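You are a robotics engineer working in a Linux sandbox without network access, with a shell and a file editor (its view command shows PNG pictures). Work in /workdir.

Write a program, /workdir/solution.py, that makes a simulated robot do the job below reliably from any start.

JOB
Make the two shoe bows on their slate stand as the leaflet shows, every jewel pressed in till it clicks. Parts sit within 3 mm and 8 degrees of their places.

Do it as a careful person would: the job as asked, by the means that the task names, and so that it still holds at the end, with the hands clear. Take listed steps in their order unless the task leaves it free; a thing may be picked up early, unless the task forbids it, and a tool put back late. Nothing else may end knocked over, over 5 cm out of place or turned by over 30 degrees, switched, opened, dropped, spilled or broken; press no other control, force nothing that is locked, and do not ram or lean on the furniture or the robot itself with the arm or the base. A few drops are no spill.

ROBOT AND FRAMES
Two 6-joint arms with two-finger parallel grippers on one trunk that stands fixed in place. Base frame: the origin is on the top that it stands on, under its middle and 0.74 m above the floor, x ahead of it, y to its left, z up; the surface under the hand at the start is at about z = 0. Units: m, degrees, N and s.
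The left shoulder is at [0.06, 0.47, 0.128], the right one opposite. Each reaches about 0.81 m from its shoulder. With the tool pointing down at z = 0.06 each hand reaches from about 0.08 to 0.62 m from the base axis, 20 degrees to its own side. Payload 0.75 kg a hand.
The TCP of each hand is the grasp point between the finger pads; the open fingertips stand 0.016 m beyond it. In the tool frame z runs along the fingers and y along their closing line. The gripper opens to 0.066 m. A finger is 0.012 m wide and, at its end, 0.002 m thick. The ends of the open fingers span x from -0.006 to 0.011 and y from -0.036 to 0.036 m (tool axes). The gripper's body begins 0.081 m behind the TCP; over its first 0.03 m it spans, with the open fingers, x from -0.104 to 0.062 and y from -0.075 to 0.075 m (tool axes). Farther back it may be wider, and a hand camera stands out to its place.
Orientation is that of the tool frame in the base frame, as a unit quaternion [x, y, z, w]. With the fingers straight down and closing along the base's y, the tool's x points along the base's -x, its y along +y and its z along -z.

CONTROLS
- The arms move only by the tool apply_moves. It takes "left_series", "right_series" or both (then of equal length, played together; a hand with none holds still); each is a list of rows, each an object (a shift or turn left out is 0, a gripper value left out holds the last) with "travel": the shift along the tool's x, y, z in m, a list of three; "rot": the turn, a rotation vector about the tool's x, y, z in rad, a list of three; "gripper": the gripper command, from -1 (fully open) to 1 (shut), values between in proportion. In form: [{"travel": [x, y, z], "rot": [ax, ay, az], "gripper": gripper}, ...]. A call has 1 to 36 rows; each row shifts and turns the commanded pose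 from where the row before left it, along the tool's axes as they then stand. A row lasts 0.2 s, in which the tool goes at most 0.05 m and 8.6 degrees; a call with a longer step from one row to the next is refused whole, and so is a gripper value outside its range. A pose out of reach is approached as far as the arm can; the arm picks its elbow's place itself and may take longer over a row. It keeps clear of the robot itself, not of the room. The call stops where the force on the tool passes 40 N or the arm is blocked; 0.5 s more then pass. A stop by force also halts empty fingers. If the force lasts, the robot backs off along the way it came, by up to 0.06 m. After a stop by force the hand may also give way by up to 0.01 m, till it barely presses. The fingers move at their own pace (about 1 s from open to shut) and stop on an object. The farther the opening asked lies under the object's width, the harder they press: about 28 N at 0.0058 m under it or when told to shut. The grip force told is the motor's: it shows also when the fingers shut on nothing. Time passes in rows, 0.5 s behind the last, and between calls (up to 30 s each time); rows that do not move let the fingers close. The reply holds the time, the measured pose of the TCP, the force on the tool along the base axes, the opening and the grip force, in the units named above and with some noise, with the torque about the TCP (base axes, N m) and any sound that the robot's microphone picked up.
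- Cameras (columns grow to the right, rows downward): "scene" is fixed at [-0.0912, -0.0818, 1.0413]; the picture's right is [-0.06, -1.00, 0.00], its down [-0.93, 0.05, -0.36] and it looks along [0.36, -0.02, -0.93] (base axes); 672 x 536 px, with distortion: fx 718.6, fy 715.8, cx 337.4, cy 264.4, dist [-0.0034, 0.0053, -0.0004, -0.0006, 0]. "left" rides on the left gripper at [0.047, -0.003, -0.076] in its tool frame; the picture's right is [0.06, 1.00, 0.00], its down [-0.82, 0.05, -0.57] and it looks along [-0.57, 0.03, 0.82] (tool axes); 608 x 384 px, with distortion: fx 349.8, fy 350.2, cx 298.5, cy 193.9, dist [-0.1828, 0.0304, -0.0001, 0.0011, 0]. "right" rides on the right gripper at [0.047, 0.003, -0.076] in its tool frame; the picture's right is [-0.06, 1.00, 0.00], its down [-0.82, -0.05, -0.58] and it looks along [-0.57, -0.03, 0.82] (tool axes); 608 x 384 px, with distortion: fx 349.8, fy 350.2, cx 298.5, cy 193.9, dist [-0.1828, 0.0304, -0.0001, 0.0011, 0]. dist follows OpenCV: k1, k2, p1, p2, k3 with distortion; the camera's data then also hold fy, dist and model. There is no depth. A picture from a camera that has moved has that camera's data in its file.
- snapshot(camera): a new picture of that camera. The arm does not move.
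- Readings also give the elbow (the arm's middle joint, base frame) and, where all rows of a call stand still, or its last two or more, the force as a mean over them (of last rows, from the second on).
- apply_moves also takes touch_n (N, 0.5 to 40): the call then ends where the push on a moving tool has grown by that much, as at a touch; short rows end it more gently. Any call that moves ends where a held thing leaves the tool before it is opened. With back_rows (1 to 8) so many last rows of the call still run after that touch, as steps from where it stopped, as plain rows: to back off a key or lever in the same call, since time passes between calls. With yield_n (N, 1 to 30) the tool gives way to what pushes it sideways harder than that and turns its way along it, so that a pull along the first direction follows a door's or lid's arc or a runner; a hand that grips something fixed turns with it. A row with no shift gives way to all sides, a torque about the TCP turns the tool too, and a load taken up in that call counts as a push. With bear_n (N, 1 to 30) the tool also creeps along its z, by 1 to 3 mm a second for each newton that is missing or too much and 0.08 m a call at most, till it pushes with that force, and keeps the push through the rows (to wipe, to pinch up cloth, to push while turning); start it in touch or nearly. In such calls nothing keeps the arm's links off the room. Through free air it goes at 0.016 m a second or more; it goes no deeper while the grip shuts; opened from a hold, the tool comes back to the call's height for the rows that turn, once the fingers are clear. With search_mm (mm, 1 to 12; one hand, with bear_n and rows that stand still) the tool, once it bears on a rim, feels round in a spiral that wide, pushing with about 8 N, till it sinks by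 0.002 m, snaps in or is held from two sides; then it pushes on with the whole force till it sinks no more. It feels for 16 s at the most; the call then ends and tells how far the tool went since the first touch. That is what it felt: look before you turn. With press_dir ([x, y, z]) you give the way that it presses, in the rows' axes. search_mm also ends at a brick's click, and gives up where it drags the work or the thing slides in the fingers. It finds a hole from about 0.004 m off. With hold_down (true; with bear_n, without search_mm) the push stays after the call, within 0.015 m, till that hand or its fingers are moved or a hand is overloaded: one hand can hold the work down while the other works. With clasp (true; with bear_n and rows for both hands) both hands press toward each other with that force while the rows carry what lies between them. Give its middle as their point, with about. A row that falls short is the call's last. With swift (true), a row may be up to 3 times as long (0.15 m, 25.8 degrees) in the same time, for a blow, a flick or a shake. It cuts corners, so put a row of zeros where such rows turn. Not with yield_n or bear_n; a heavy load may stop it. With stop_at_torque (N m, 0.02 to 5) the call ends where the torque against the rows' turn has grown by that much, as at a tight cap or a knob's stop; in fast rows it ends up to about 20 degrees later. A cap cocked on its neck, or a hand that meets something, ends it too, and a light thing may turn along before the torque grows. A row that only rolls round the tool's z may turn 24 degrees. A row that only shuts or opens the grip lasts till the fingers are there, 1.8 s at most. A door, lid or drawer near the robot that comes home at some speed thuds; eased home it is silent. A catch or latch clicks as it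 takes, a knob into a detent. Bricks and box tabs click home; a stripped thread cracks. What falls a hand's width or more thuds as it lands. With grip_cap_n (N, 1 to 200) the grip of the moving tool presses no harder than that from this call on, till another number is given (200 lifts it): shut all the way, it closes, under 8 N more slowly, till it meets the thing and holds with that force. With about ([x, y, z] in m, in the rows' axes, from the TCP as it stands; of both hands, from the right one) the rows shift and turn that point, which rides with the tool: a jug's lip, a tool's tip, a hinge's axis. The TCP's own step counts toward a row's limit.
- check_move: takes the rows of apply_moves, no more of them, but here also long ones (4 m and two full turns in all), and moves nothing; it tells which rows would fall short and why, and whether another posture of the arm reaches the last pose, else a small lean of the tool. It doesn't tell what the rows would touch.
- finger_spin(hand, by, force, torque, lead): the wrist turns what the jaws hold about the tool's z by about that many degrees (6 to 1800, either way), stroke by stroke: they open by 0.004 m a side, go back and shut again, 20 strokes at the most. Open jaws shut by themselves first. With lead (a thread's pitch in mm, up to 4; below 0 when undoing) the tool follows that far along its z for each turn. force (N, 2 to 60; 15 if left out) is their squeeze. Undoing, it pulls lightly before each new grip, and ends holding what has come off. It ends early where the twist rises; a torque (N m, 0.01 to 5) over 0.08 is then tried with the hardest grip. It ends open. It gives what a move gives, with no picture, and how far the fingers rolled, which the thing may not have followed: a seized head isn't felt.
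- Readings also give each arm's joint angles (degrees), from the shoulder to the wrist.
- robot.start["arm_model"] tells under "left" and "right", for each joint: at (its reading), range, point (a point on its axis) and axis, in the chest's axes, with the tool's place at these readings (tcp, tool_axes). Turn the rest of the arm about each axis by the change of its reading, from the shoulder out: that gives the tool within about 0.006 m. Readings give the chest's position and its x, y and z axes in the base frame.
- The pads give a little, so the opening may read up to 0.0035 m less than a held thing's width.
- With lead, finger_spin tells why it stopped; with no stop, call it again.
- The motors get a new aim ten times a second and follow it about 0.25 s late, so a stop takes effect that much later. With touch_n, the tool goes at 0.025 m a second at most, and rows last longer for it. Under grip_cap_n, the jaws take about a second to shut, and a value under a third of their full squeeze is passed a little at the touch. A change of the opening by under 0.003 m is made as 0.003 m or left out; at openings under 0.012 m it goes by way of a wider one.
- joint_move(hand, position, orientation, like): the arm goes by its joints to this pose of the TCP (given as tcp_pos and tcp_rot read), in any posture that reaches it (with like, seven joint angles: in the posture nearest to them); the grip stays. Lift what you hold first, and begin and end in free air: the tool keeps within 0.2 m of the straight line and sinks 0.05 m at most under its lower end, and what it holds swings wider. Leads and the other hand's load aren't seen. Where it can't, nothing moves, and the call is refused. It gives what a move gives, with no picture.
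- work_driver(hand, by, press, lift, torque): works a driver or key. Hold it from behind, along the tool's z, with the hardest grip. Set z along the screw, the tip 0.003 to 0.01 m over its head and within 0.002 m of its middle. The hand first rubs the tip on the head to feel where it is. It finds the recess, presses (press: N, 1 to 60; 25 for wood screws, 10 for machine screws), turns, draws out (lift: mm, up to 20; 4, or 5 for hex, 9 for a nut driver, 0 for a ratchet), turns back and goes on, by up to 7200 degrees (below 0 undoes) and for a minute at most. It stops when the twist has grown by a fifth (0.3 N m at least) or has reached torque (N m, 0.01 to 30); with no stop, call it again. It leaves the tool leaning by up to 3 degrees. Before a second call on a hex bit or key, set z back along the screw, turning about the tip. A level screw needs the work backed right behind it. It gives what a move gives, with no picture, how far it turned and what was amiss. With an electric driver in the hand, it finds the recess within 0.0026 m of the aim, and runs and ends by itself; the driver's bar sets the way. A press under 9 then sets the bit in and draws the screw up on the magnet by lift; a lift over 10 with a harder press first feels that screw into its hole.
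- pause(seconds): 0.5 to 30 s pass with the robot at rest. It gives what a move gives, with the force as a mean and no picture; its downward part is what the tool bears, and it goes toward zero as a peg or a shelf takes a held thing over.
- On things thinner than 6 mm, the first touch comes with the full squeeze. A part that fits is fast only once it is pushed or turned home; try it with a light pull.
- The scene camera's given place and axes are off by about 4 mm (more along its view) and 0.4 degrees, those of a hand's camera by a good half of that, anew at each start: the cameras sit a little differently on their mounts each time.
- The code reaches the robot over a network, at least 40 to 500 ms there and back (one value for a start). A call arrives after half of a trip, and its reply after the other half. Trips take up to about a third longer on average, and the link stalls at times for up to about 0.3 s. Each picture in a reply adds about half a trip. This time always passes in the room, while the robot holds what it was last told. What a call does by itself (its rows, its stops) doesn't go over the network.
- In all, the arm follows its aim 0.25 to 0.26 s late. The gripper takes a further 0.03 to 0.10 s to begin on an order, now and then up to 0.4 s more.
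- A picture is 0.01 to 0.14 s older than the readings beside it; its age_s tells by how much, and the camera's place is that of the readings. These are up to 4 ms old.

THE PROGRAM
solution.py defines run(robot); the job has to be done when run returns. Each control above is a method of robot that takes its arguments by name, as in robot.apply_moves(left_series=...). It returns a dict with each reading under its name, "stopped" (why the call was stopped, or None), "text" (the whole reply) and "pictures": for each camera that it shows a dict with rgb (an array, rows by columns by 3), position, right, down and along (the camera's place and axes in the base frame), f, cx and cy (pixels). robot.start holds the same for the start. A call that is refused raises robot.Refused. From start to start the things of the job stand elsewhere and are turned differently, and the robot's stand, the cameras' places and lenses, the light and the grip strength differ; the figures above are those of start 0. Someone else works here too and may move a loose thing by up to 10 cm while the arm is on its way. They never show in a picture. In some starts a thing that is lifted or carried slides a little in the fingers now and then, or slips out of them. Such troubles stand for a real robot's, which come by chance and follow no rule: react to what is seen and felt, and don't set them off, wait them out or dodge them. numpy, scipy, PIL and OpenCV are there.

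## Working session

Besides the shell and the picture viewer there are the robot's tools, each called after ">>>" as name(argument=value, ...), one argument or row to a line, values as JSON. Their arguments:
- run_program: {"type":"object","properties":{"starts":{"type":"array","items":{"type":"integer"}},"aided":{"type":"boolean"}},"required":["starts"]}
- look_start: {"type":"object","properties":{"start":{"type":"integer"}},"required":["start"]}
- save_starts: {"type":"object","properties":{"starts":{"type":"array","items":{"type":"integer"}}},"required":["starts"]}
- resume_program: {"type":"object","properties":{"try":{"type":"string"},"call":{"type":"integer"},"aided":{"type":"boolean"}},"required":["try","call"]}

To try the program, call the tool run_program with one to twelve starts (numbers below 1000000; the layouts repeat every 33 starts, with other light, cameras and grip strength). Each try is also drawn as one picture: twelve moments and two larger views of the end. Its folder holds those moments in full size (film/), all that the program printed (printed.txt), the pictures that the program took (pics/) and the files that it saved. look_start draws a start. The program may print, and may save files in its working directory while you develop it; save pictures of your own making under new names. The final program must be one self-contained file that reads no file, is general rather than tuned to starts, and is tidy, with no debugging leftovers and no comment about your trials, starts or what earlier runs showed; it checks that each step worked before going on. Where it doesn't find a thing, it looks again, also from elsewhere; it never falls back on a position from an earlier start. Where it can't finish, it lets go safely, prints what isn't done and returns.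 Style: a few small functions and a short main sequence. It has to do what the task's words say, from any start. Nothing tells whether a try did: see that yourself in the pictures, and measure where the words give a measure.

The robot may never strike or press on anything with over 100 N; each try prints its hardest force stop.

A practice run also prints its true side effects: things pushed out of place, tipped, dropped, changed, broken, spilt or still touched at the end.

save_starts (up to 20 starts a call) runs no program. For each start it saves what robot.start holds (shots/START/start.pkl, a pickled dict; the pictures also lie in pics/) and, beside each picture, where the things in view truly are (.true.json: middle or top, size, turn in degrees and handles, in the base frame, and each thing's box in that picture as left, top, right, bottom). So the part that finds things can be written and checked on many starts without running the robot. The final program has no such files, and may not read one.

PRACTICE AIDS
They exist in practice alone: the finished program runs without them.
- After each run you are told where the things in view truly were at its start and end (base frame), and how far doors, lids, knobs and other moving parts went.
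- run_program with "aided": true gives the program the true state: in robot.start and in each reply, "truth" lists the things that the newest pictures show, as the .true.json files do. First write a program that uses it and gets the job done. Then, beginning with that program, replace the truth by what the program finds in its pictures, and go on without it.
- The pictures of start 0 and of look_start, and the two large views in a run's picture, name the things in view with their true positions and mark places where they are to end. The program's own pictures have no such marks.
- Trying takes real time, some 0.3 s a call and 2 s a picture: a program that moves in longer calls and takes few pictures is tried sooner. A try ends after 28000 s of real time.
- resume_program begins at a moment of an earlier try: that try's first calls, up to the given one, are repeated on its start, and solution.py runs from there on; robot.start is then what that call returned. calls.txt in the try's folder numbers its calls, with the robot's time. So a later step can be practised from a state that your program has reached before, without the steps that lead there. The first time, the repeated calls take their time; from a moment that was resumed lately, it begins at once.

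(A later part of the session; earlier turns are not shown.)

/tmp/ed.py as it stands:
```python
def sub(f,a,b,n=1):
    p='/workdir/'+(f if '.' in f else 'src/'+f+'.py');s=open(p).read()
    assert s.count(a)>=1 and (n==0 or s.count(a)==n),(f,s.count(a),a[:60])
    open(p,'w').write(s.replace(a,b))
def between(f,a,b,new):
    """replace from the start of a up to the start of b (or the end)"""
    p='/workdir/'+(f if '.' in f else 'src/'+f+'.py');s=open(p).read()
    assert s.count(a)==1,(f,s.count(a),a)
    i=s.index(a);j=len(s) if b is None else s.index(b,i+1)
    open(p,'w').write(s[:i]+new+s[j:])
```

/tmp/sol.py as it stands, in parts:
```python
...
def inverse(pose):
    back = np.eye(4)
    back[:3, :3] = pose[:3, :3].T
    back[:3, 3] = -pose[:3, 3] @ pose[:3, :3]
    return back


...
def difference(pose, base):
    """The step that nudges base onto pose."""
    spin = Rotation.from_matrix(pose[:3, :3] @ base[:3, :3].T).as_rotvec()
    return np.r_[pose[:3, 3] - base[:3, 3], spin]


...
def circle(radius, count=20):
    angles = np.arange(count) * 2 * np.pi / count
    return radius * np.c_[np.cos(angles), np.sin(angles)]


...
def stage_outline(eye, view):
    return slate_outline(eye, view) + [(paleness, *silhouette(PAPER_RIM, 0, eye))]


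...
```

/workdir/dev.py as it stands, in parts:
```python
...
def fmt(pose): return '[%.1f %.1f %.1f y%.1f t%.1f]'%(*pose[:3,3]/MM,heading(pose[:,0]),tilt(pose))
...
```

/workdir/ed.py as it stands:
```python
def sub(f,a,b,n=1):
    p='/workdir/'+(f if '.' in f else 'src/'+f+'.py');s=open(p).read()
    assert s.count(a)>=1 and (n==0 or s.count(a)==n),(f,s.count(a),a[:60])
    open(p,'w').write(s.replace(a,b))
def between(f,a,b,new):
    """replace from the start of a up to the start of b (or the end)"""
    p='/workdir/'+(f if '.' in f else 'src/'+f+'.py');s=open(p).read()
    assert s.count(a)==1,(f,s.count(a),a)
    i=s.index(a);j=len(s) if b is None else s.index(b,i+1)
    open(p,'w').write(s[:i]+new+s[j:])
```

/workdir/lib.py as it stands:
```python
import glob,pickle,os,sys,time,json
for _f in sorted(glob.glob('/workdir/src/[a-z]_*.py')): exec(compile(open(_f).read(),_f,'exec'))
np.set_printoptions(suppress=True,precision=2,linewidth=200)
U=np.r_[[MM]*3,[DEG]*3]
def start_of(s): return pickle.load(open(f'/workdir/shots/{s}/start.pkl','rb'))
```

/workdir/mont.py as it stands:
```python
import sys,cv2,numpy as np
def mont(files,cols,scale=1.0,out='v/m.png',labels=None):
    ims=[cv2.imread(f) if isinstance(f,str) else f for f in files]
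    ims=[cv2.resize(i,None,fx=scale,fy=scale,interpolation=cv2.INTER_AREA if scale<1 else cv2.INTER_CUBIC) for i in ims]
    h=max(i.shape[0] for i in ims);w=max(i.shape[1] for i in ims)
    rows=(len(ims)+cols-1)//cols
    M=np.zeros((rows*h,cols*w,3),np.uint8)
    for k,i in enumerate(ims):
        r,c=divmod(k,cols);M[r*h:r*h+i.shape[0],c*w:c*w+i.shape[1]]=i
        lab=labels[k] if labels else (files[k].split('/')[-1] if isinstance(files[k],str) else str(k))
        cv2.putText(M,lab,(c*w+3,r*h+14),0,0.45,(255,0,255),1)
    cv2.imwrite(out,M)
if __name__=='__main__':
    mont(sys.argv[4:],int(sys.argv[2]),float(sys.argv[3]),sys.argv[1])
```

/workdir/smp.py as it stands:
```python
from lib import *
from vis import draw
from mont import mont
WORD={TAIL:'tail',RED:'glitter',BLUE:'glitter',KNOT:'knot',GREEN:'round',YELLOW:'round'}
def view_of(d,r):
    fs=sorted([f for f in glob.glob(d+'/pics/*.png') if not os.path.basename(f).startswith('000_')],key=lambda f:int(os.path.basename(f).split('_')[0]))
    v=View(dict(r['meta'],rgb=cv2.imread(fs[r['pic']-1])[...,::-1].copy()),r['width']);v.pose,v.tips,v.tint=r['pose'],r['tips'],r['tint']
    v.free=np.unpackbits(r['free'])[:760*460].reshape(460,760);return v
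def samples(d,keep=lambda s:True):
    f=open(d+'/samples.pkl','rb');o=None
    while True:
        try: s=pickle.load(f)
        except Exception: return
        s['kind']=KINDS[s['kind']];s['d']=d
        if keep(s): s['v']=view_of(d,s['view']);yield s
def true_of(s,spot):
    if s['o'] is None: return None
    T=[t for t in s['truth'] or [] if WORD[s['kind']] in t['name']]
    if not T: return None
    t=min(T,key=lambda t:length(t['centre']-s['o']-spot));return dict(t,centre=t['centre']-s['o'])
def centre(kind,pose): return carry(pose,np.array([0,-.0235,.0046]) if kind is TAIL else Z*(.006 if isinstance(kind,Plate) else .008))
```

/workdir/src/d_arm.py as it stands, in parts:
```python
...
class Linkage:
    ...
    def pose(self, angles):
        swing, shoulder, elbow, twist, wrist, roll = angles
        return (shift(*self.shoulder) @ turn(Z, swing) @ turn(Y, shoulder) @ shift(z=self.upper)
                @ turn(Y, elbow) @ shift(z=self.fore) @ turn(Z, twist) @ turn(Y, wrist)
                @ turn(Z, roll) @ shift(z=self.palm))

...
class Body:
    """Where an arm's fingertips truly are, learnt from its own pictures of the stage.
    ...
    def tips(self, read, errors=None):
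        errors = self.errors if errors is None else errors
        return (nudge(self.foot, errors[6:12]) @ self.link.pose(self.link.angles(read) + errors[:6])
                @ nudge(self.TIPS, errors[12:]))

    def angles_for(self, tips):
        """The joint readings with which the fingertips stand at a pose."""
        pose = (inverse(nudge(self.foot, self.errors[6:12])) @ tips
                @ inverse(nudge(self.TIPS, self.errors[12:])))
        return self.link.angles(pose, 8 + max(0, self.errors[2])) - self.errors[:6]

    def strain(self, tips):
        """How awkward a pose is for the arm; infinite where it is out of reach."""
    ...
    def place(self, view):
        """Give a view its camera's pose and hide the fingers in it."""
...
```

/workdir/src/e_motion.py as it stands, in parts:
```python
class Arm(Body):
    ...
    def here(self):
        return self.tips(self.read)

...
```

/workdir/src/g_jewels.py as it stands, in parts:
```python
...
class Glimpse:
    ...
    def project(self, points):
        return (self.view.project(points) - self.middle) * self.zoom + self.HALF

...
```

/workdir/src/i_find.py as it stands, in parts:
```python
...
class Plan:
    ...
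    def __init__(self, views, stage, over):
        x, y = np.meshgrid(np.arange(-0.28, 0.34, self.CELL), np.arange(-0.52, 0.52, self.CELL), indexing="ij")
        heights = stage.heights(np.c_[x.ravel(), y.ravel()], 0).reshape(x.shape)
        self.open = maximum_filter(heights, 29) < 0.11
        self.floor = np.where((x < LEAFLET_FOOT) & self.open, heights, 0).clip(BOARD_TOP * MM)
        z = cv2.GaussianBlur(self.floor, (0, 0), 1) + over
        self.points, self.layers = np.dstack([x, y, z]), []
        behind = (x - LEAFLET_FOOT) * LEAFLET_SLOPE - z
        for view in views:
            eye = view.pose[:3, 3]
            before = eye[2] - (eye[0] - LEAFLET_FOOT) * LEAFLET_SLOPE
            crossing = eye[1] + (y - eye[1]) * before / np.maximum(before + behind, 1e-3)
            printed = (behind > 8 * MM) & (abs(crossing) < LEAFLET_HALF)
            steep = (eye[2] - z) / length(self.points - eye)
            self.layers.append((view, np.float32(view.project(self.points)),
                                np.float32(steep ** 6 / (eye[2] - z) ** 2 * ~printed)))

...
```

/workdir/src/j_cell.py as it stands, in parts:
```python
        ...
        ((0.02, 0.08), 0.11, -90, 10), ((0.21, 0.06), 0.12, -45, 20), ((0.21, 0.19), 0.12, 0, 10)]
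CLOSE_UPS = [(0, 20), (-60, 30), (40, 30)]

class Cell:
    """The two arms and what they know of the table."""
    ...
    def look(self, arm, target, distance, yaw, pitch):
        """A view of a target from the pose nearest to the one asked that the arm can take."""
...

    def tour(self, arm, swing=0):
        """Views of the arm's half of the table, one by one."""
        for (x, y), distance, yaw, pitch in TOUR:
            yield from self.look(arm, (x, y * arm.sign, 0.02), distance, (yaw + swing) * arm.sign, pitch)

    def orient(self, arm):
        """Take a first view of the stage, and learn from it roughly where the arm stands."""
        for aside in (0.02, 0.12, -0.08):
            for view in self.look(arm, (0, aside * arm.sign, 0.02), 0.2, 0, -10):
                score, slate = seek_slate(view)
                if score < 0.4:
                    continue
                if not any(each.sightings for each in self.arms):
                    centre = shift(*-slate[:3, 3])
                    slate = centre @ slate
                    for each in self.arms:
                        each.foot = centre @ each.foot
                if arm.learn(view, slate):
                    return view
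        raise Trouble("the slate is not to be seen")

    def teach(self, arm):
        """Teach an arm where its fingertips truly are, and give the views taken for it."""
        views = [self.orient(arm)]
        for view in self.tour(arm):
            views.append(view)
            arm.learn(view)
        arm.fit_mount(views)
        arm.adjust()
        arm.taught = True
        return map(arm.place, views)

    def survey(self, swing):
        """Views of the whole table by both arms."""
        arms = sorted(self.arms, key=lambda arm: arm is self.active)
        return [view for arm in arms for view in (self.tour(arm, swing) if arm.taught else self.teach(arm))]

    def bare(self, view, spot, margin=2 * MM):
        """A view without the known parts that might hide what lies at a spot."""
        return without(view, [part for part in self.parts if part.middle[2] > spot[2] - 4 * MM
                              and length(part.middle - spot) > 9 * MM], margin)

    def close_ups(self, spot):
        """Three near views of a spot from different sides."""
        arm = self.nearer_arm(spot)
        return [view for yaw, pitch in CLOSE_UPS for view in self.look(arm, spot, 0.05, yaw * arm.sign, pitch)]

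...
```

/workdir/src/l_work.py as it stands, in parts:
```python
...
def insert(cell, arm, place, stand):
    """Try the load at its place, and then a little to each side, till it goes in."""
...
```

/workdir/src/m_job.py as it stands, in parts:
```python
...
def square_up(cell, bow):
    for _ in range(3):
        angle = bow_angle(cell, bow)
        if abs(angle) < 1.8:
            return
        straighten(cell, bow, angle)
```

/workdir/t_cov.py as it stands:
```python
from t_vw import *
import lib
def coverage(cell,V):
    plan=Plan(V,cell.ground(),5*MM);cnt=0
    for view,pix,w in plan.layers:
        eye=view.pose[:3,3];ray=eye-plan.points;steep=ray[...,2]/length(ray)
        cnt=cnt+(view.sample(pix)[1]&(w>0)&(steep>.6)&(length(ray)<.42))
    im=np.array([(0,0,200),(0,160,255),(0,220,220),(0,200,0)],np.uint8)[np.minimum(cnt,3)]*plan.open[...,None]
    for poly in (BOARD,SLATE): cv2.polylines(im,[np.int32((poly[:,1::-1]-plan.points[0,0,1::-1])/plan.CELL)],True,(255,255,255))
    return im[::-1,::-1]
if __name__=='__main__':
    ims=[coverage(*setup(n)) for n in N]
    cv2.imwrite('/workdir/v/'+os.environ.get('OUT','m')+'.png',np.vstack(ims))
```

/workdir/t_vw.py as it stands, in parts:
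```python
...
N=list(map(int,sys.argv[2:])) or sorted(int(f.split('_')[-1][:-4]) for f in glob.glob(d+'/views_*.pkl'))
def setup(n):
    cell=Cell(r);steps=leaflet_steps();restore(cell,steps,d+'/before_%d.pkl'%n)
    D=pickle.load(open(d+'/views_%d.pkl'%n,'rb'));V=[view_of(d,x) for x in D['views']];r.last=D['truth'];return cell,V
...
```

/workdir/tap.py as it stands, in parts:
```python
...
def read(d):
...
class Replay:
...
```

View /workdir/v/m.png

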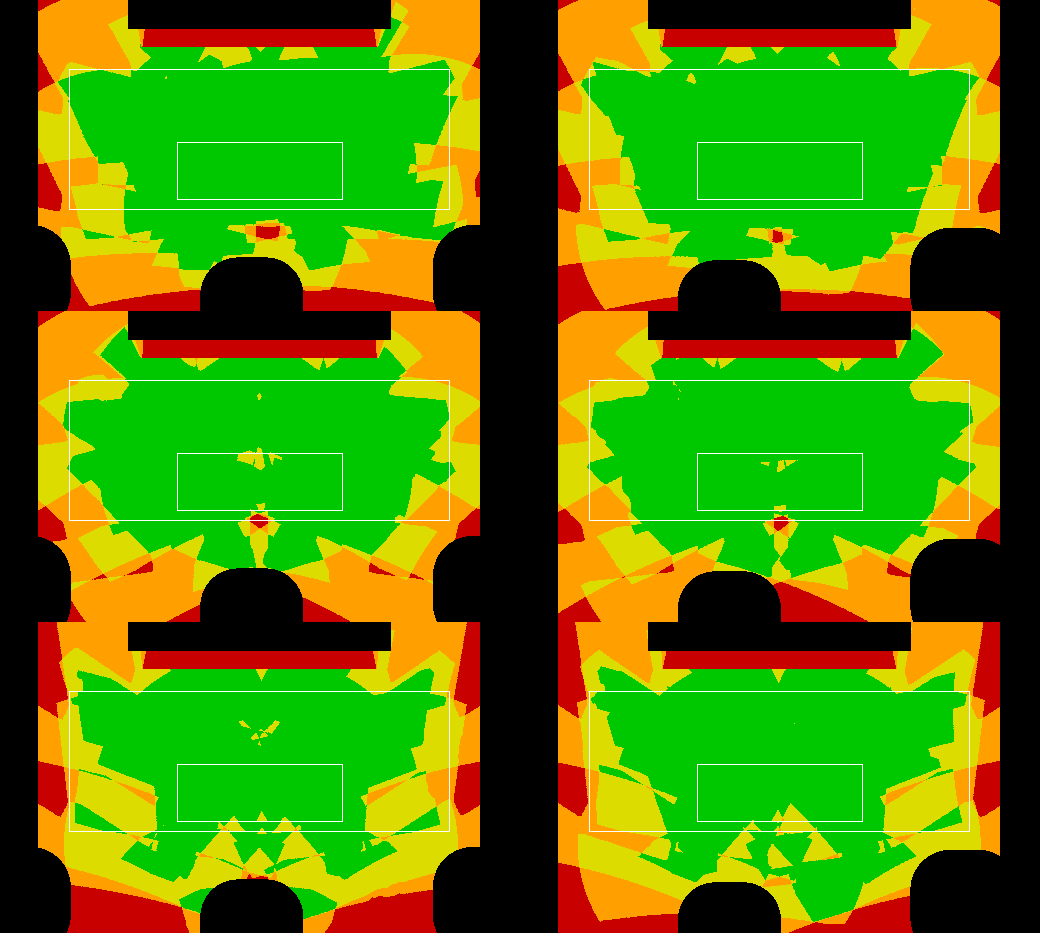

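```bash
cd /workdir && python3 - <<'P'
from ed import *
sub('i_find','''        self.open = maximum_filter(heights, 29) < 0.11
        self.floor = np.where((x < LEAFLET_FOOT) & self.open, heights, 0).clip(BOARD_TOP * MM)
''','''        self.open = (maximum_filter(heights, 29) < 0.12) & (abs(y) < 0.48)
        floor = np.where((x < LEAFLET_FOOT) & (heights < 0.11), heights, 0)
        ramp = cv2.GaussianBlur(maximum_filter(floor.clip(0, BOARD_TOP * MM), 27), (0, 0), 7)
        self.floor = np.maximum(floor, ramp)
''')
sub('j_cell','''CLOSE_UPS =''','''FRINGE = [((-0.21, 0.23), 0.16, -45, -20), ((0.02, 0.41), 0.17, 0, 0), ((0.25, 0.37), 0.17, 0, 0),
          ((-0.11, 0.0), 0.14, -60, 0)]
CLOSE_UPS =''')
between('j_cell','    def tour(','    def orient','''    def tour(self, arm, stops, swing=0):
        """Views of the arm's half of the table, one by one."""
        for (x, y), distance, yaw, pitch in stops:
            yield from self.look(arm, (x, y * arm.sign, 0.02), distance, (yaw + swing) * arm.sign, pitch)

''')
sub('j_cell','for view in self.tour(arm):','for view in self.tour(arm, TOUR):')
between('j_cell','    def survey(','    def bare','''    def survey(self, swing):
        """Views of the whole table by both arms and, after trouble, of its fringe and of that spot."""
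        if not all(arm.taught for arm in self.arms):
            return [view for arm in self.arms for view in self.teach(arm)]
        views = self.close_ups(self.active.here[:3, 3] * (1, 1, 0), 0.15)
        for arm in sorted(self.arms, key=lambda arm: arm is not self.active):
            views += self.tour(arm, FRINGE + TOUR, swing)
        return views

''')
sub('j_cell','''    def close_ups(self, spot):
        """Three near views of a spot from different sides."""''','''    def close_ups(self, spot, distance=0.05):
        """Three views of a spot from different sides."""''')
sub('j_cell','self.look(arm, spot, 0.05, yaw','self.look(arm, spot, distance, yaw')
sub('m_job','abs(angle) < 1.8','abs(angle) < 1.6')
P
cat > t_cov2.py <<'P'
from t_cov import *
ims=[]
for sw in (20,-20,0):
    cell,V=setup(N[0]);base=V[0];poses=[]
    cell.use=lambda a:setattr(cell,'active',a)
    def travel(arm,pose,g): arm.read=arm.link.pose(arm.angles_for(pose));poses.append((arm.side,fmt(pose),'%.1f'%arm.strain(pose)))
    cell.travel=travel
    for a in cell.arms:
        def pic(a=a):
            v=copy(base);v.read=inverse(a.bias)@a.read@a.lens;return a.place(v)
        a.picture=pic
    cell.close_ups=lambda *a:[]
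    ims.append(coverage(cell,cell.survey(sw)))
    if sw==20: print(*poses[:4],*poses[13:17],sep='\n')
cv2.imwrite('/workdir/v/'+os.environ.get('OUT','m')+'.png',np.vstack(ims))
P
OUT=a python3 t_cov2.py runs/023_start27 113; OUT=b python3 t_cov2.py runs/022_start18 96; python3 -c "
import cv2,numpy as np
cv2.imwrite('v/m.png',cv2.resize(np.hstack([cv2.imread('v/a.png'),cv2.imread('v/b.png')]),None,fx=.7,fy=.7))"; python3 t_vw.py runs/023_start27 113 163 213
```

```text
('right', '[-224.7 -229.3 179.3 y-155.0 t160.0]', '0.1')
('right', '[-44.1 -378.9 174.3 y160.0 t180.0]', '0.0')
('right', '[185.9 -338.9 174.3 y160.0 t180.0]', '0.0')
('right', '[-121.1 -57.7 147.1 y-95.0 t180.0]', '0.0')
('left', '[-221.8 230.0 179.6 y155.0 t160.0]', '0.1')
('left', '[-42.7 381.5 175.4 y-160.0 t180.0]', '0.0')
('left', '[187.3 341.5 175.4 y-160.0 t180.0]', '0.0')
('left', '[-120.0 2.7 159.6 y140.0 t160.0]', '0.9')
('right', '[-221.6 -231.9 179.6 y-155.0 t160.0]', '0.0')
('right', '[-44.0 -383.1 175.2 y160.0 t180.0]', '0.0')
('right', '[186.0 -343.1 175.2 y160.0 t180.0]', '0.0')
('right', '[-155.5 -34.6 147.8 y-140.0 t180.0]', '0.0')
('left', '[-197.1 224.2 179.4 y170.0 t150.0]', '0.1')
('left', '[-46.5 381.9 173.9 y-160.0 t180.0]', '0.0')
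('left', '[183.5 341.9 173.9 y-160.0 t180.0]', '0.0')
('left', '[-151.3 16.7 115.1 y155.0 t180.0]', '1.4')
113 missing [] bad ['tail 7mm', 'red bow 7mm'] | . 0.52@-24,-371 0.60@-258,354 . 1.41* 1.46* 14s
163 missing [] bad ['tail 17mm', 'red bow 11mm'] | . . . . . 1.21* 1.23* 15s
213 missing [] bad ['tail 17mm', 'red bow 9mm'] | . . . . . 1.15* 1.18* 16s
```

View /workdir/v/m.png

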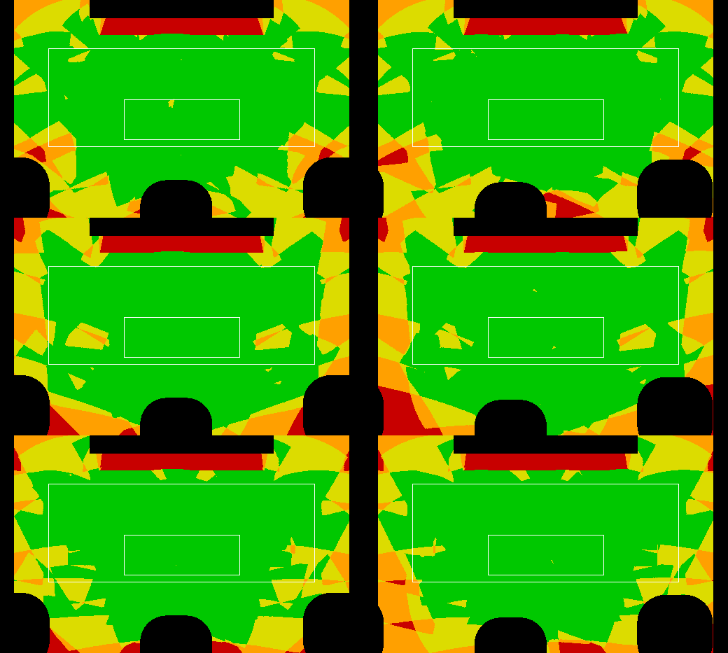

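```bash
cd /workdir && sed -n 1,40p runs/023_start27/log.txt | grep -v " pic " | cut -c1-110 | head -30; cat > t_cal.py <<'P'
"""t_cal.py dir...: replay the teaching and show each sighting"""
import os,sys
D=[os.path.abspath(d) for d in sys.argv[1:]];os.makedirs('/tmp/scratchc',exist_ok=True);os.chdir('/tmp/scratchc');sys.path.insert(0,'/workdir')
import lib
from lib import *
from tap import *
np.set_printoptions(precision=1,suppress=True,linewidth=200)
for d in D:
    r=Replay(d);cell=Cell(r)
    F=lib.Fit;last=[]
    class G(F):
        def __init__(s,*a): F.__init__(s,*a);last.append(s)
    lib.Fit=G;L=lib.Body.learn
    def learn(s,v,*a):
        last.clear();x=L(s,v,*a);f=max(last,key=lambda f:f.matched)
        if os.environ.get('V'): print(s.side,x,'%.2f/%d'%(f.share,f.matched),difference(f.pose,np.eye(4))/U,s.errors[:6])
        return x
    lib.Body.learn=learn
    try: V=cell.survey(0)
    except End as e: print('end',e);continue
    finally: lib.Fit=F;lib.Body.learn=L
    for a in cell.arms:
        res=np.array([difference(a.tips(read),cam@inverse(a.mount))/U for read,_,cam,_ in a.sightings])
        chi=[(lambda m:m@inf@m)(difference(a.tips(read),cam@inverse(a.mount))) for read,_,cam,inf in a.sightings]
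        print(d[-11:],a.side,'chi',np.array(chi),'err',a.errors/a.SPREAD)
P
V=1 python3 t_cal.py runs/023_start27
```

```text
  7 learn failed
 42 learn failed
 42 SLATE [-0.0 0.1 0.0 y0.0 t0.0]
 42    plate tail [-54.3 333.4 9.0 y-136.6 t5.0] T[-70 350  15] y-136 t0
 42    plate tail [-80.5 -272.4 12.3 y-69.8 t12.0] T[-103 -287   11] y-70 t9
 42    plate red bow [54.8 -366.8 10.7 y148.3 t1.3] T[  61 -372   16] y-32 t0
 42    plate blue bow [177.9 313.9 10.3 y34.4 t0.2] T[178 314  16] y35 t0
 42    strange [22 32 33] [ 20 -28  33]
 42    tipped? [-190.  338.   20.] 0.51 yellow jewel [-183.5 351.3 16.0 y103.6 t165.9] T[122 199  18] y-80 t0
 42    tipped? [-234.  338.   20.] 0.41 yellow jewel [-228.8 349.8 15.8 y59.3 t160.7] T[122 199  18] y-80 t0
 42    tipped? [   2. -376.   20.] 0.27 yellow jewel [-0.9 -368.8 23.7 y65.7 t125.6] T[ 103 -133   18] y174 t0
 42    tipped? [216.  28.  17.] 1.02 yellow jewel [218.5 27.2 12.9 y170.4 t123.8] T[222  29   9] y-133 t137
 48    tipped? [224.33  27.5    8.98] 1.30 yellow jewel [217.4 29.1 14.6 y-152.9 t137.4] T[222  29   9] y-133 
 48 STOCK 15s missing [] 
      tail [-54.3 333.4 9.0 y-136.6 t5.0] 
      tail [-80.5 -272.4 12.3 y-69.8 t12.0] 
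      red bow [54.8 -366.8 10.7 y148.3 t1.3] 
right True 0.70/156 [ 0.2 13.7 -0.5  0.5  0.3  2.4] [-0.3 -0.1  0.1 -0.4  0.3  0.5]
right True 0.98/86 [ 0.3 21.   1.7  0.1 -0.1  0.1] [-1.9  0.8 -0.8 -0.9  0.9 -7.1]
right False 0.21/14 [12.  -3.3  0.3 -0.3 -0.4 -0.1] [-1.9  0.8 -0.8 -0.9  0.9 -7.1]
right True 0.46/45 [-18.6  31.6  -1.3   1.6   1.3  -0.5] [-0.1  1.5 -0.  -2.5 -3.6 -2.1]
right True 0.73/80 [ 0.1  2.9  2.1  0.8 -0.  -1.4] [ 0.1  0.5 -0.1 -2.8 -2.7 -1.6]
right True 0.89/115 [-4.9  2.5  1.9  0.4 -0.3  0.4] [-0.4  1.3 -1.  -1.9 -1.6 -1.3]
right True 0.92/89 [ 5.9  4.9 -0.8  0.4 -1.5  0.3] [ 0.   1.4 -1.1 -1.3 -1.5 -1.2]
right True 0.92/197 [-3.3  3.1  3.3 -0.4 -1.3  0.3] [-0.4  0.4 -1.  -1.  -0.6 -1.1]
right True 0.69/34 [ 3.  -0.7 -1.6 -0.4 -0.2  0. ] [-0.2  0.6 -0.4 -1.1 -1.  -0.9]
right True 0.89/32 [-6.1 -3.4 -2.7 -0.5  0.3  0.7] [-0.2 -0.2 -0.7 -1.  -0.1  0.2]
left True 0.99/208 [ 4.4 32.6  1.3 -0.6  1.  -2.2] [ 0.   0.3 -0.1  1.1 -0.3 -0.9]
left True 1.00/90 [-2.3  3.   0.5 -0.1  0.1 -0.1] [-0.2  0.5 -0.4  1.  -0.1 -2.1]
left True 0.94/60 [ 0.4  0.5 -0.   0.   0.1  0. ] [-0.2  0.4 -0.2  0.9 -0.2 -2.1]
left True 0.90/80 [ 0.3 -0.6  1.5 -0.1 -0.   0.1] [-0.2  0.2 -0.1  1.  -0.2 -2.2]
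left True 1.00/112 [ 0.6  0.6 -1.7  0.1  0.1  0.1] [-0.2  0.3 -0.2  1.  -0.2 -2.2]
left True 0.99/133 [-0.1 -0.   0.2 -0.   0.1  0.1] [-0.2  0.3 -0.2  1.  -0.1 -2.2]
left True 1.00/99 [-0.3 -0.4  0.2 -0.1  0.   0. ] [-0.2  0.2 -0.2  1.  -0.1 -2.2]
left True 0.95/217 [-0.3 -0.6  0.2 -0.2 -0.1  0. ] [-0.2  0.2 -0.2  1.1 -0.1 -2.2]
left True 1.00/45 [-0.4 -0.1  0.5 -0.   0.   0. ] [-0.2  0.2 -0.3  1.1 -0.  -2.2]
left False 0.87/27 [ 0.  -0.1  0.2 -0.   0.   0.1] [-0.2  0.2 -0.3  1.1 -0.  -2.2]
023_start27 right chi [256.   11.4 719.8 135.1   3.9  30.9  43.5  47.9  32.4] err [-0.  -0.1 -0.2 -0.3  0.   0.1 -0.2 -0.5 -0.9 -1.6  0.5 -0.3 -1.4 -1.5 -1.7 -2.   1.7  0. ]
023_start27 left chi [1.6 0.9 0.5 0.4 2.7 0.5 0.3 1.  0.9] err [-0.1  0.1 -0.1  0.4 -0.  -0.7 -0.2 -0.7 -0.   0.3 -0.  -0.   0.  -0.   0.8  0.7  0.5 -0.1]
```

```bash
cd /workdir && cat > t_cal2.py <<'P'
import os,sys
d=os.path.abspath(sys.argv[1]);os.chdir('/tmp/scratchc');sys.path.insert(0,'/workdir')
import lib
from lib import *
from tap import *
from mont import mont
r=Replay(d);cell=Cell(r);ims=[];L=lib.Body.learn
def learn(s,v,*a):
    x=L(s,v,*a);im=v.rgb[...,::-1].copy();w=copy(v)
    if x: w.pose=s.sightings[-1][2]
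    for tone,pts,*_ in stage_outline(w.pose[:3,3],w):
        for p in w.project(pts): cv2.circle(im,tuple(np.int32(p.clip(-99,9999))),1,(255,0,255),-1)
    ims.append(im);return x
lib.Body.learn=learn
cell.survey(0)
mont(ims[:2]+ims[2:4],2,.9,'/workdir/v/m.png',['']*4)
P
python3 t_cal2.py runs/023_start27
```

```text
Traceback (most recent call last):
  File "/workdir/t_cal2.py", line 15, in <module>
    cell.survey(0)
    ~~~~~~~~~~~^^^
  File "/workdir/src/j_cell.py", line 116, in survey
    return [view for arm in self.arms for view in self.teach(arm)]
                                                  ~~~~~~~~~~^^^^^
  File "/workdir/src/j_cell.py", line 104, in teach
    views = [self.orient(arm)]
             ~~~~~~~~~~~^^^^^
  File "/workdir/src/j_cell.py", line 98, in orient
    if arm.learn(view, slate):
       ~~~~~~~~~^^^^^^^^^^^^^
  File "/workdir/t_cal2.py", line 9, in learn
    x=L(s,v,*a);im=v.rgb[...,::-1].copy();w=copy(v)
                                            ~~~~^^^
TypeError: 'module' object is not callable. Did you mean: 'copy.copy(...)'?
```

View /workdir/v/m.png

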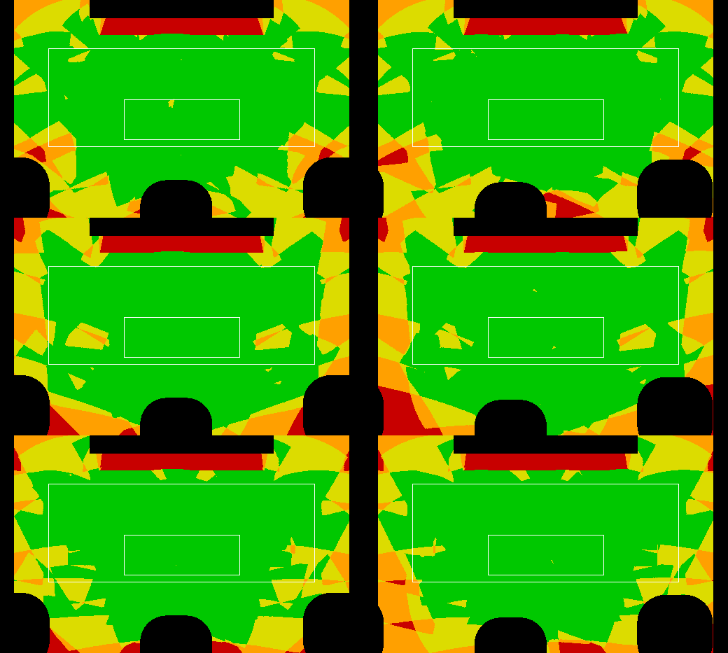

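```bash
cd /workdir && sed -i 's/w=copy(v)/w=lib.copy(v)/' t_cal2.py && python3 t_cal2.py runs/023_start27 && echo ok
```

```text
ok
```

View /workdir/v/m.png

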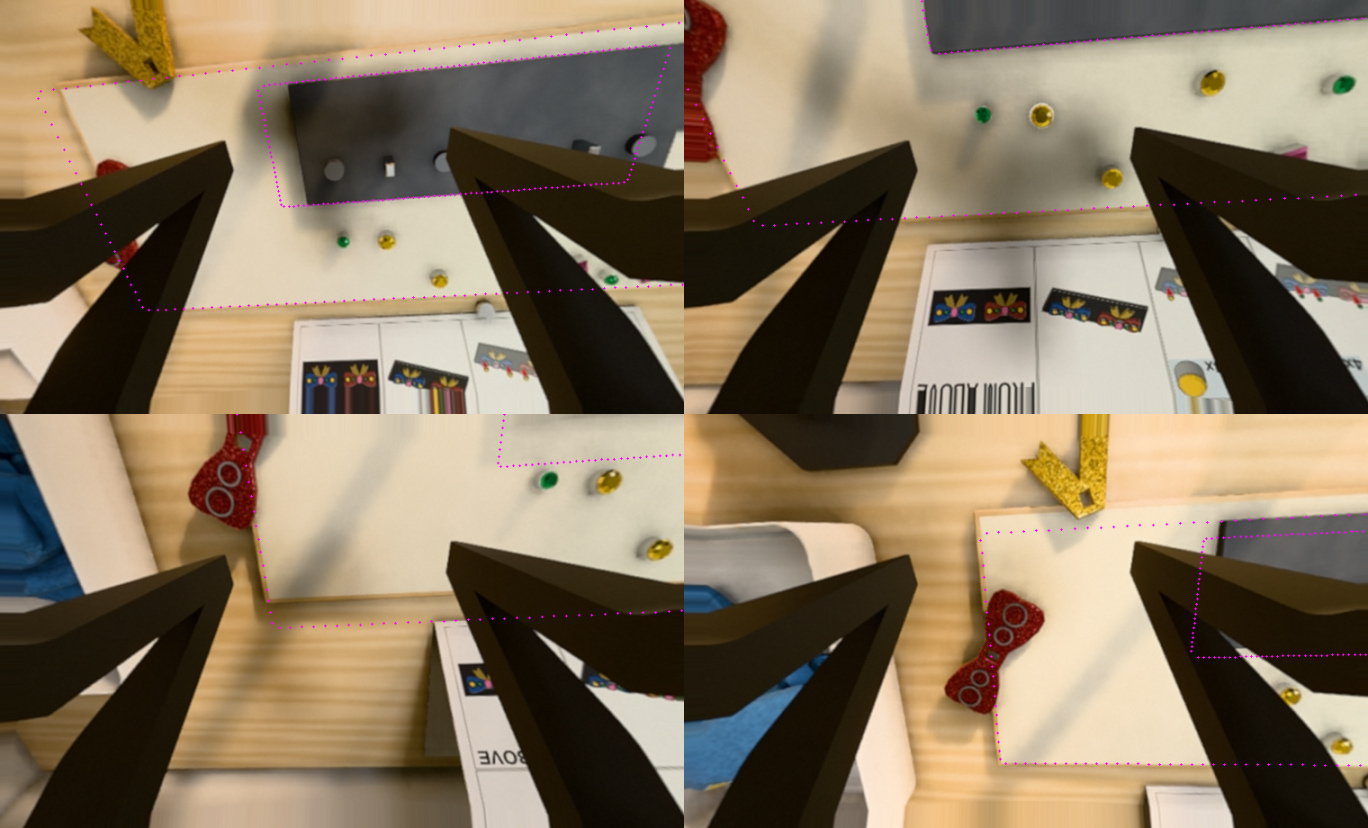

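```bash
cd /workdir; ls; wc -l src/*; cat t_cal.py
```

```text
__pycache__
build.sh
cal0.pkl
cal0.py
cal1.pkl
cal2.pkl
dev.py
ds
ds.py
ed.py
ev.sh
exp.py
fit0.py
fit1.py
fit2.py
geo.py
lg.sh
lib.py
main_dev.py
mont.py
pics
plot.py
rp.py
runs
shots
smp.py
sol_021.py
solution.py
src
start0
sv.py
t1.py
t2.py
t_14.py
t_18.py
t_19.py
t_20.py
t_21.py
t_b.py
t_b2.py
t_b3.py
t_bias.py
t_c.py
t_cal.py
t_cal2.py
t_cal3.py
t_cal4.py
t_cb.py
t_cov.py
t_cov2.py
t_edge.py
t_f.py
t_finger.py
t_fs.py
t_h.py
t_j.py
t_k.py
t_k2.py
t_k3.py
t_l.py
t_leaf.py
t_m.py
t_mos.py
t_nm.py
t_o.py
t_odd.py
t_p.py
t_pl.py
t_post.py
t_r.py
t_s.py
t_st.py
t_v.py
t_vw.py
t_x.py
tap.py
v
vis.py
  124 src/a_geometry.py
  147 src/b_view.py
   51 src/c_stage.py
  176 src/d_arm.py
  178 src/e_motion.py
  160 src/f_kinds.py
   95 src/g_jewels.py
   62 src/h_ground.py
    5 src/head.txt
  116 src/i_find.py
  191 src/j_cell.py
  116 src/k_plan.py
  316 src/l_work.py
  103 src/m_job.py
   25 src/z_main.py
 1865 total
"""t_cal.py dir...: replay the teaching and show each sighting"""
import os,sys
D=[os.path.abspath(d) for d in sys.argv[1:]];os.makedirs('/tmp/scratchc',exist_ok=True);os.chdir('/tmp/scratchc');sys.path.insert(0,'/workdir')
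import lib
from lib import *
from tap import *
np.set_printoptions(precision=1,suppress=True,linewidth=200)
for d in D:
    r=Replay(d);cell=Cell(r)
    F=lib.Fit;last=[]
    class G(F):
        def __init__(s,*a): F.__init__(s,*a);last.append(s)
    lib.Fit=G;L=lib.Body.learn
    def learn(s,v,*a):
        last.clear();x=L(s,v,*a);f=max(last,key=lambda f:f.matched)
        if os.environ.get('V'): print(s.side,x,'%.2f/%d'%(f.share,f.matched),difference(f.pose,np.eye(4))/U,s.errors[:6])
        return x
    lib.Body.learn=learn
    try: V=cell.survey(0)
    except End as e: print('end',e);continue
    finally: lib.Fit=F;lib.Body.learn=L
    for a in cell.arms:
        res=np.array([difference(a.tips(read),cam@inverse(a.mount))/U for read,_,cam,_ in a.sightings])
        chi=[(lambda m:m@inf@m)(difference(a.tips(read),cam@inverse(a.mount))) for read,_,cam,inf in a.sightings]
        print(d[-11:],a.side,'chi',np.array(chi),'err',a.errors/a.SPREAD)
```

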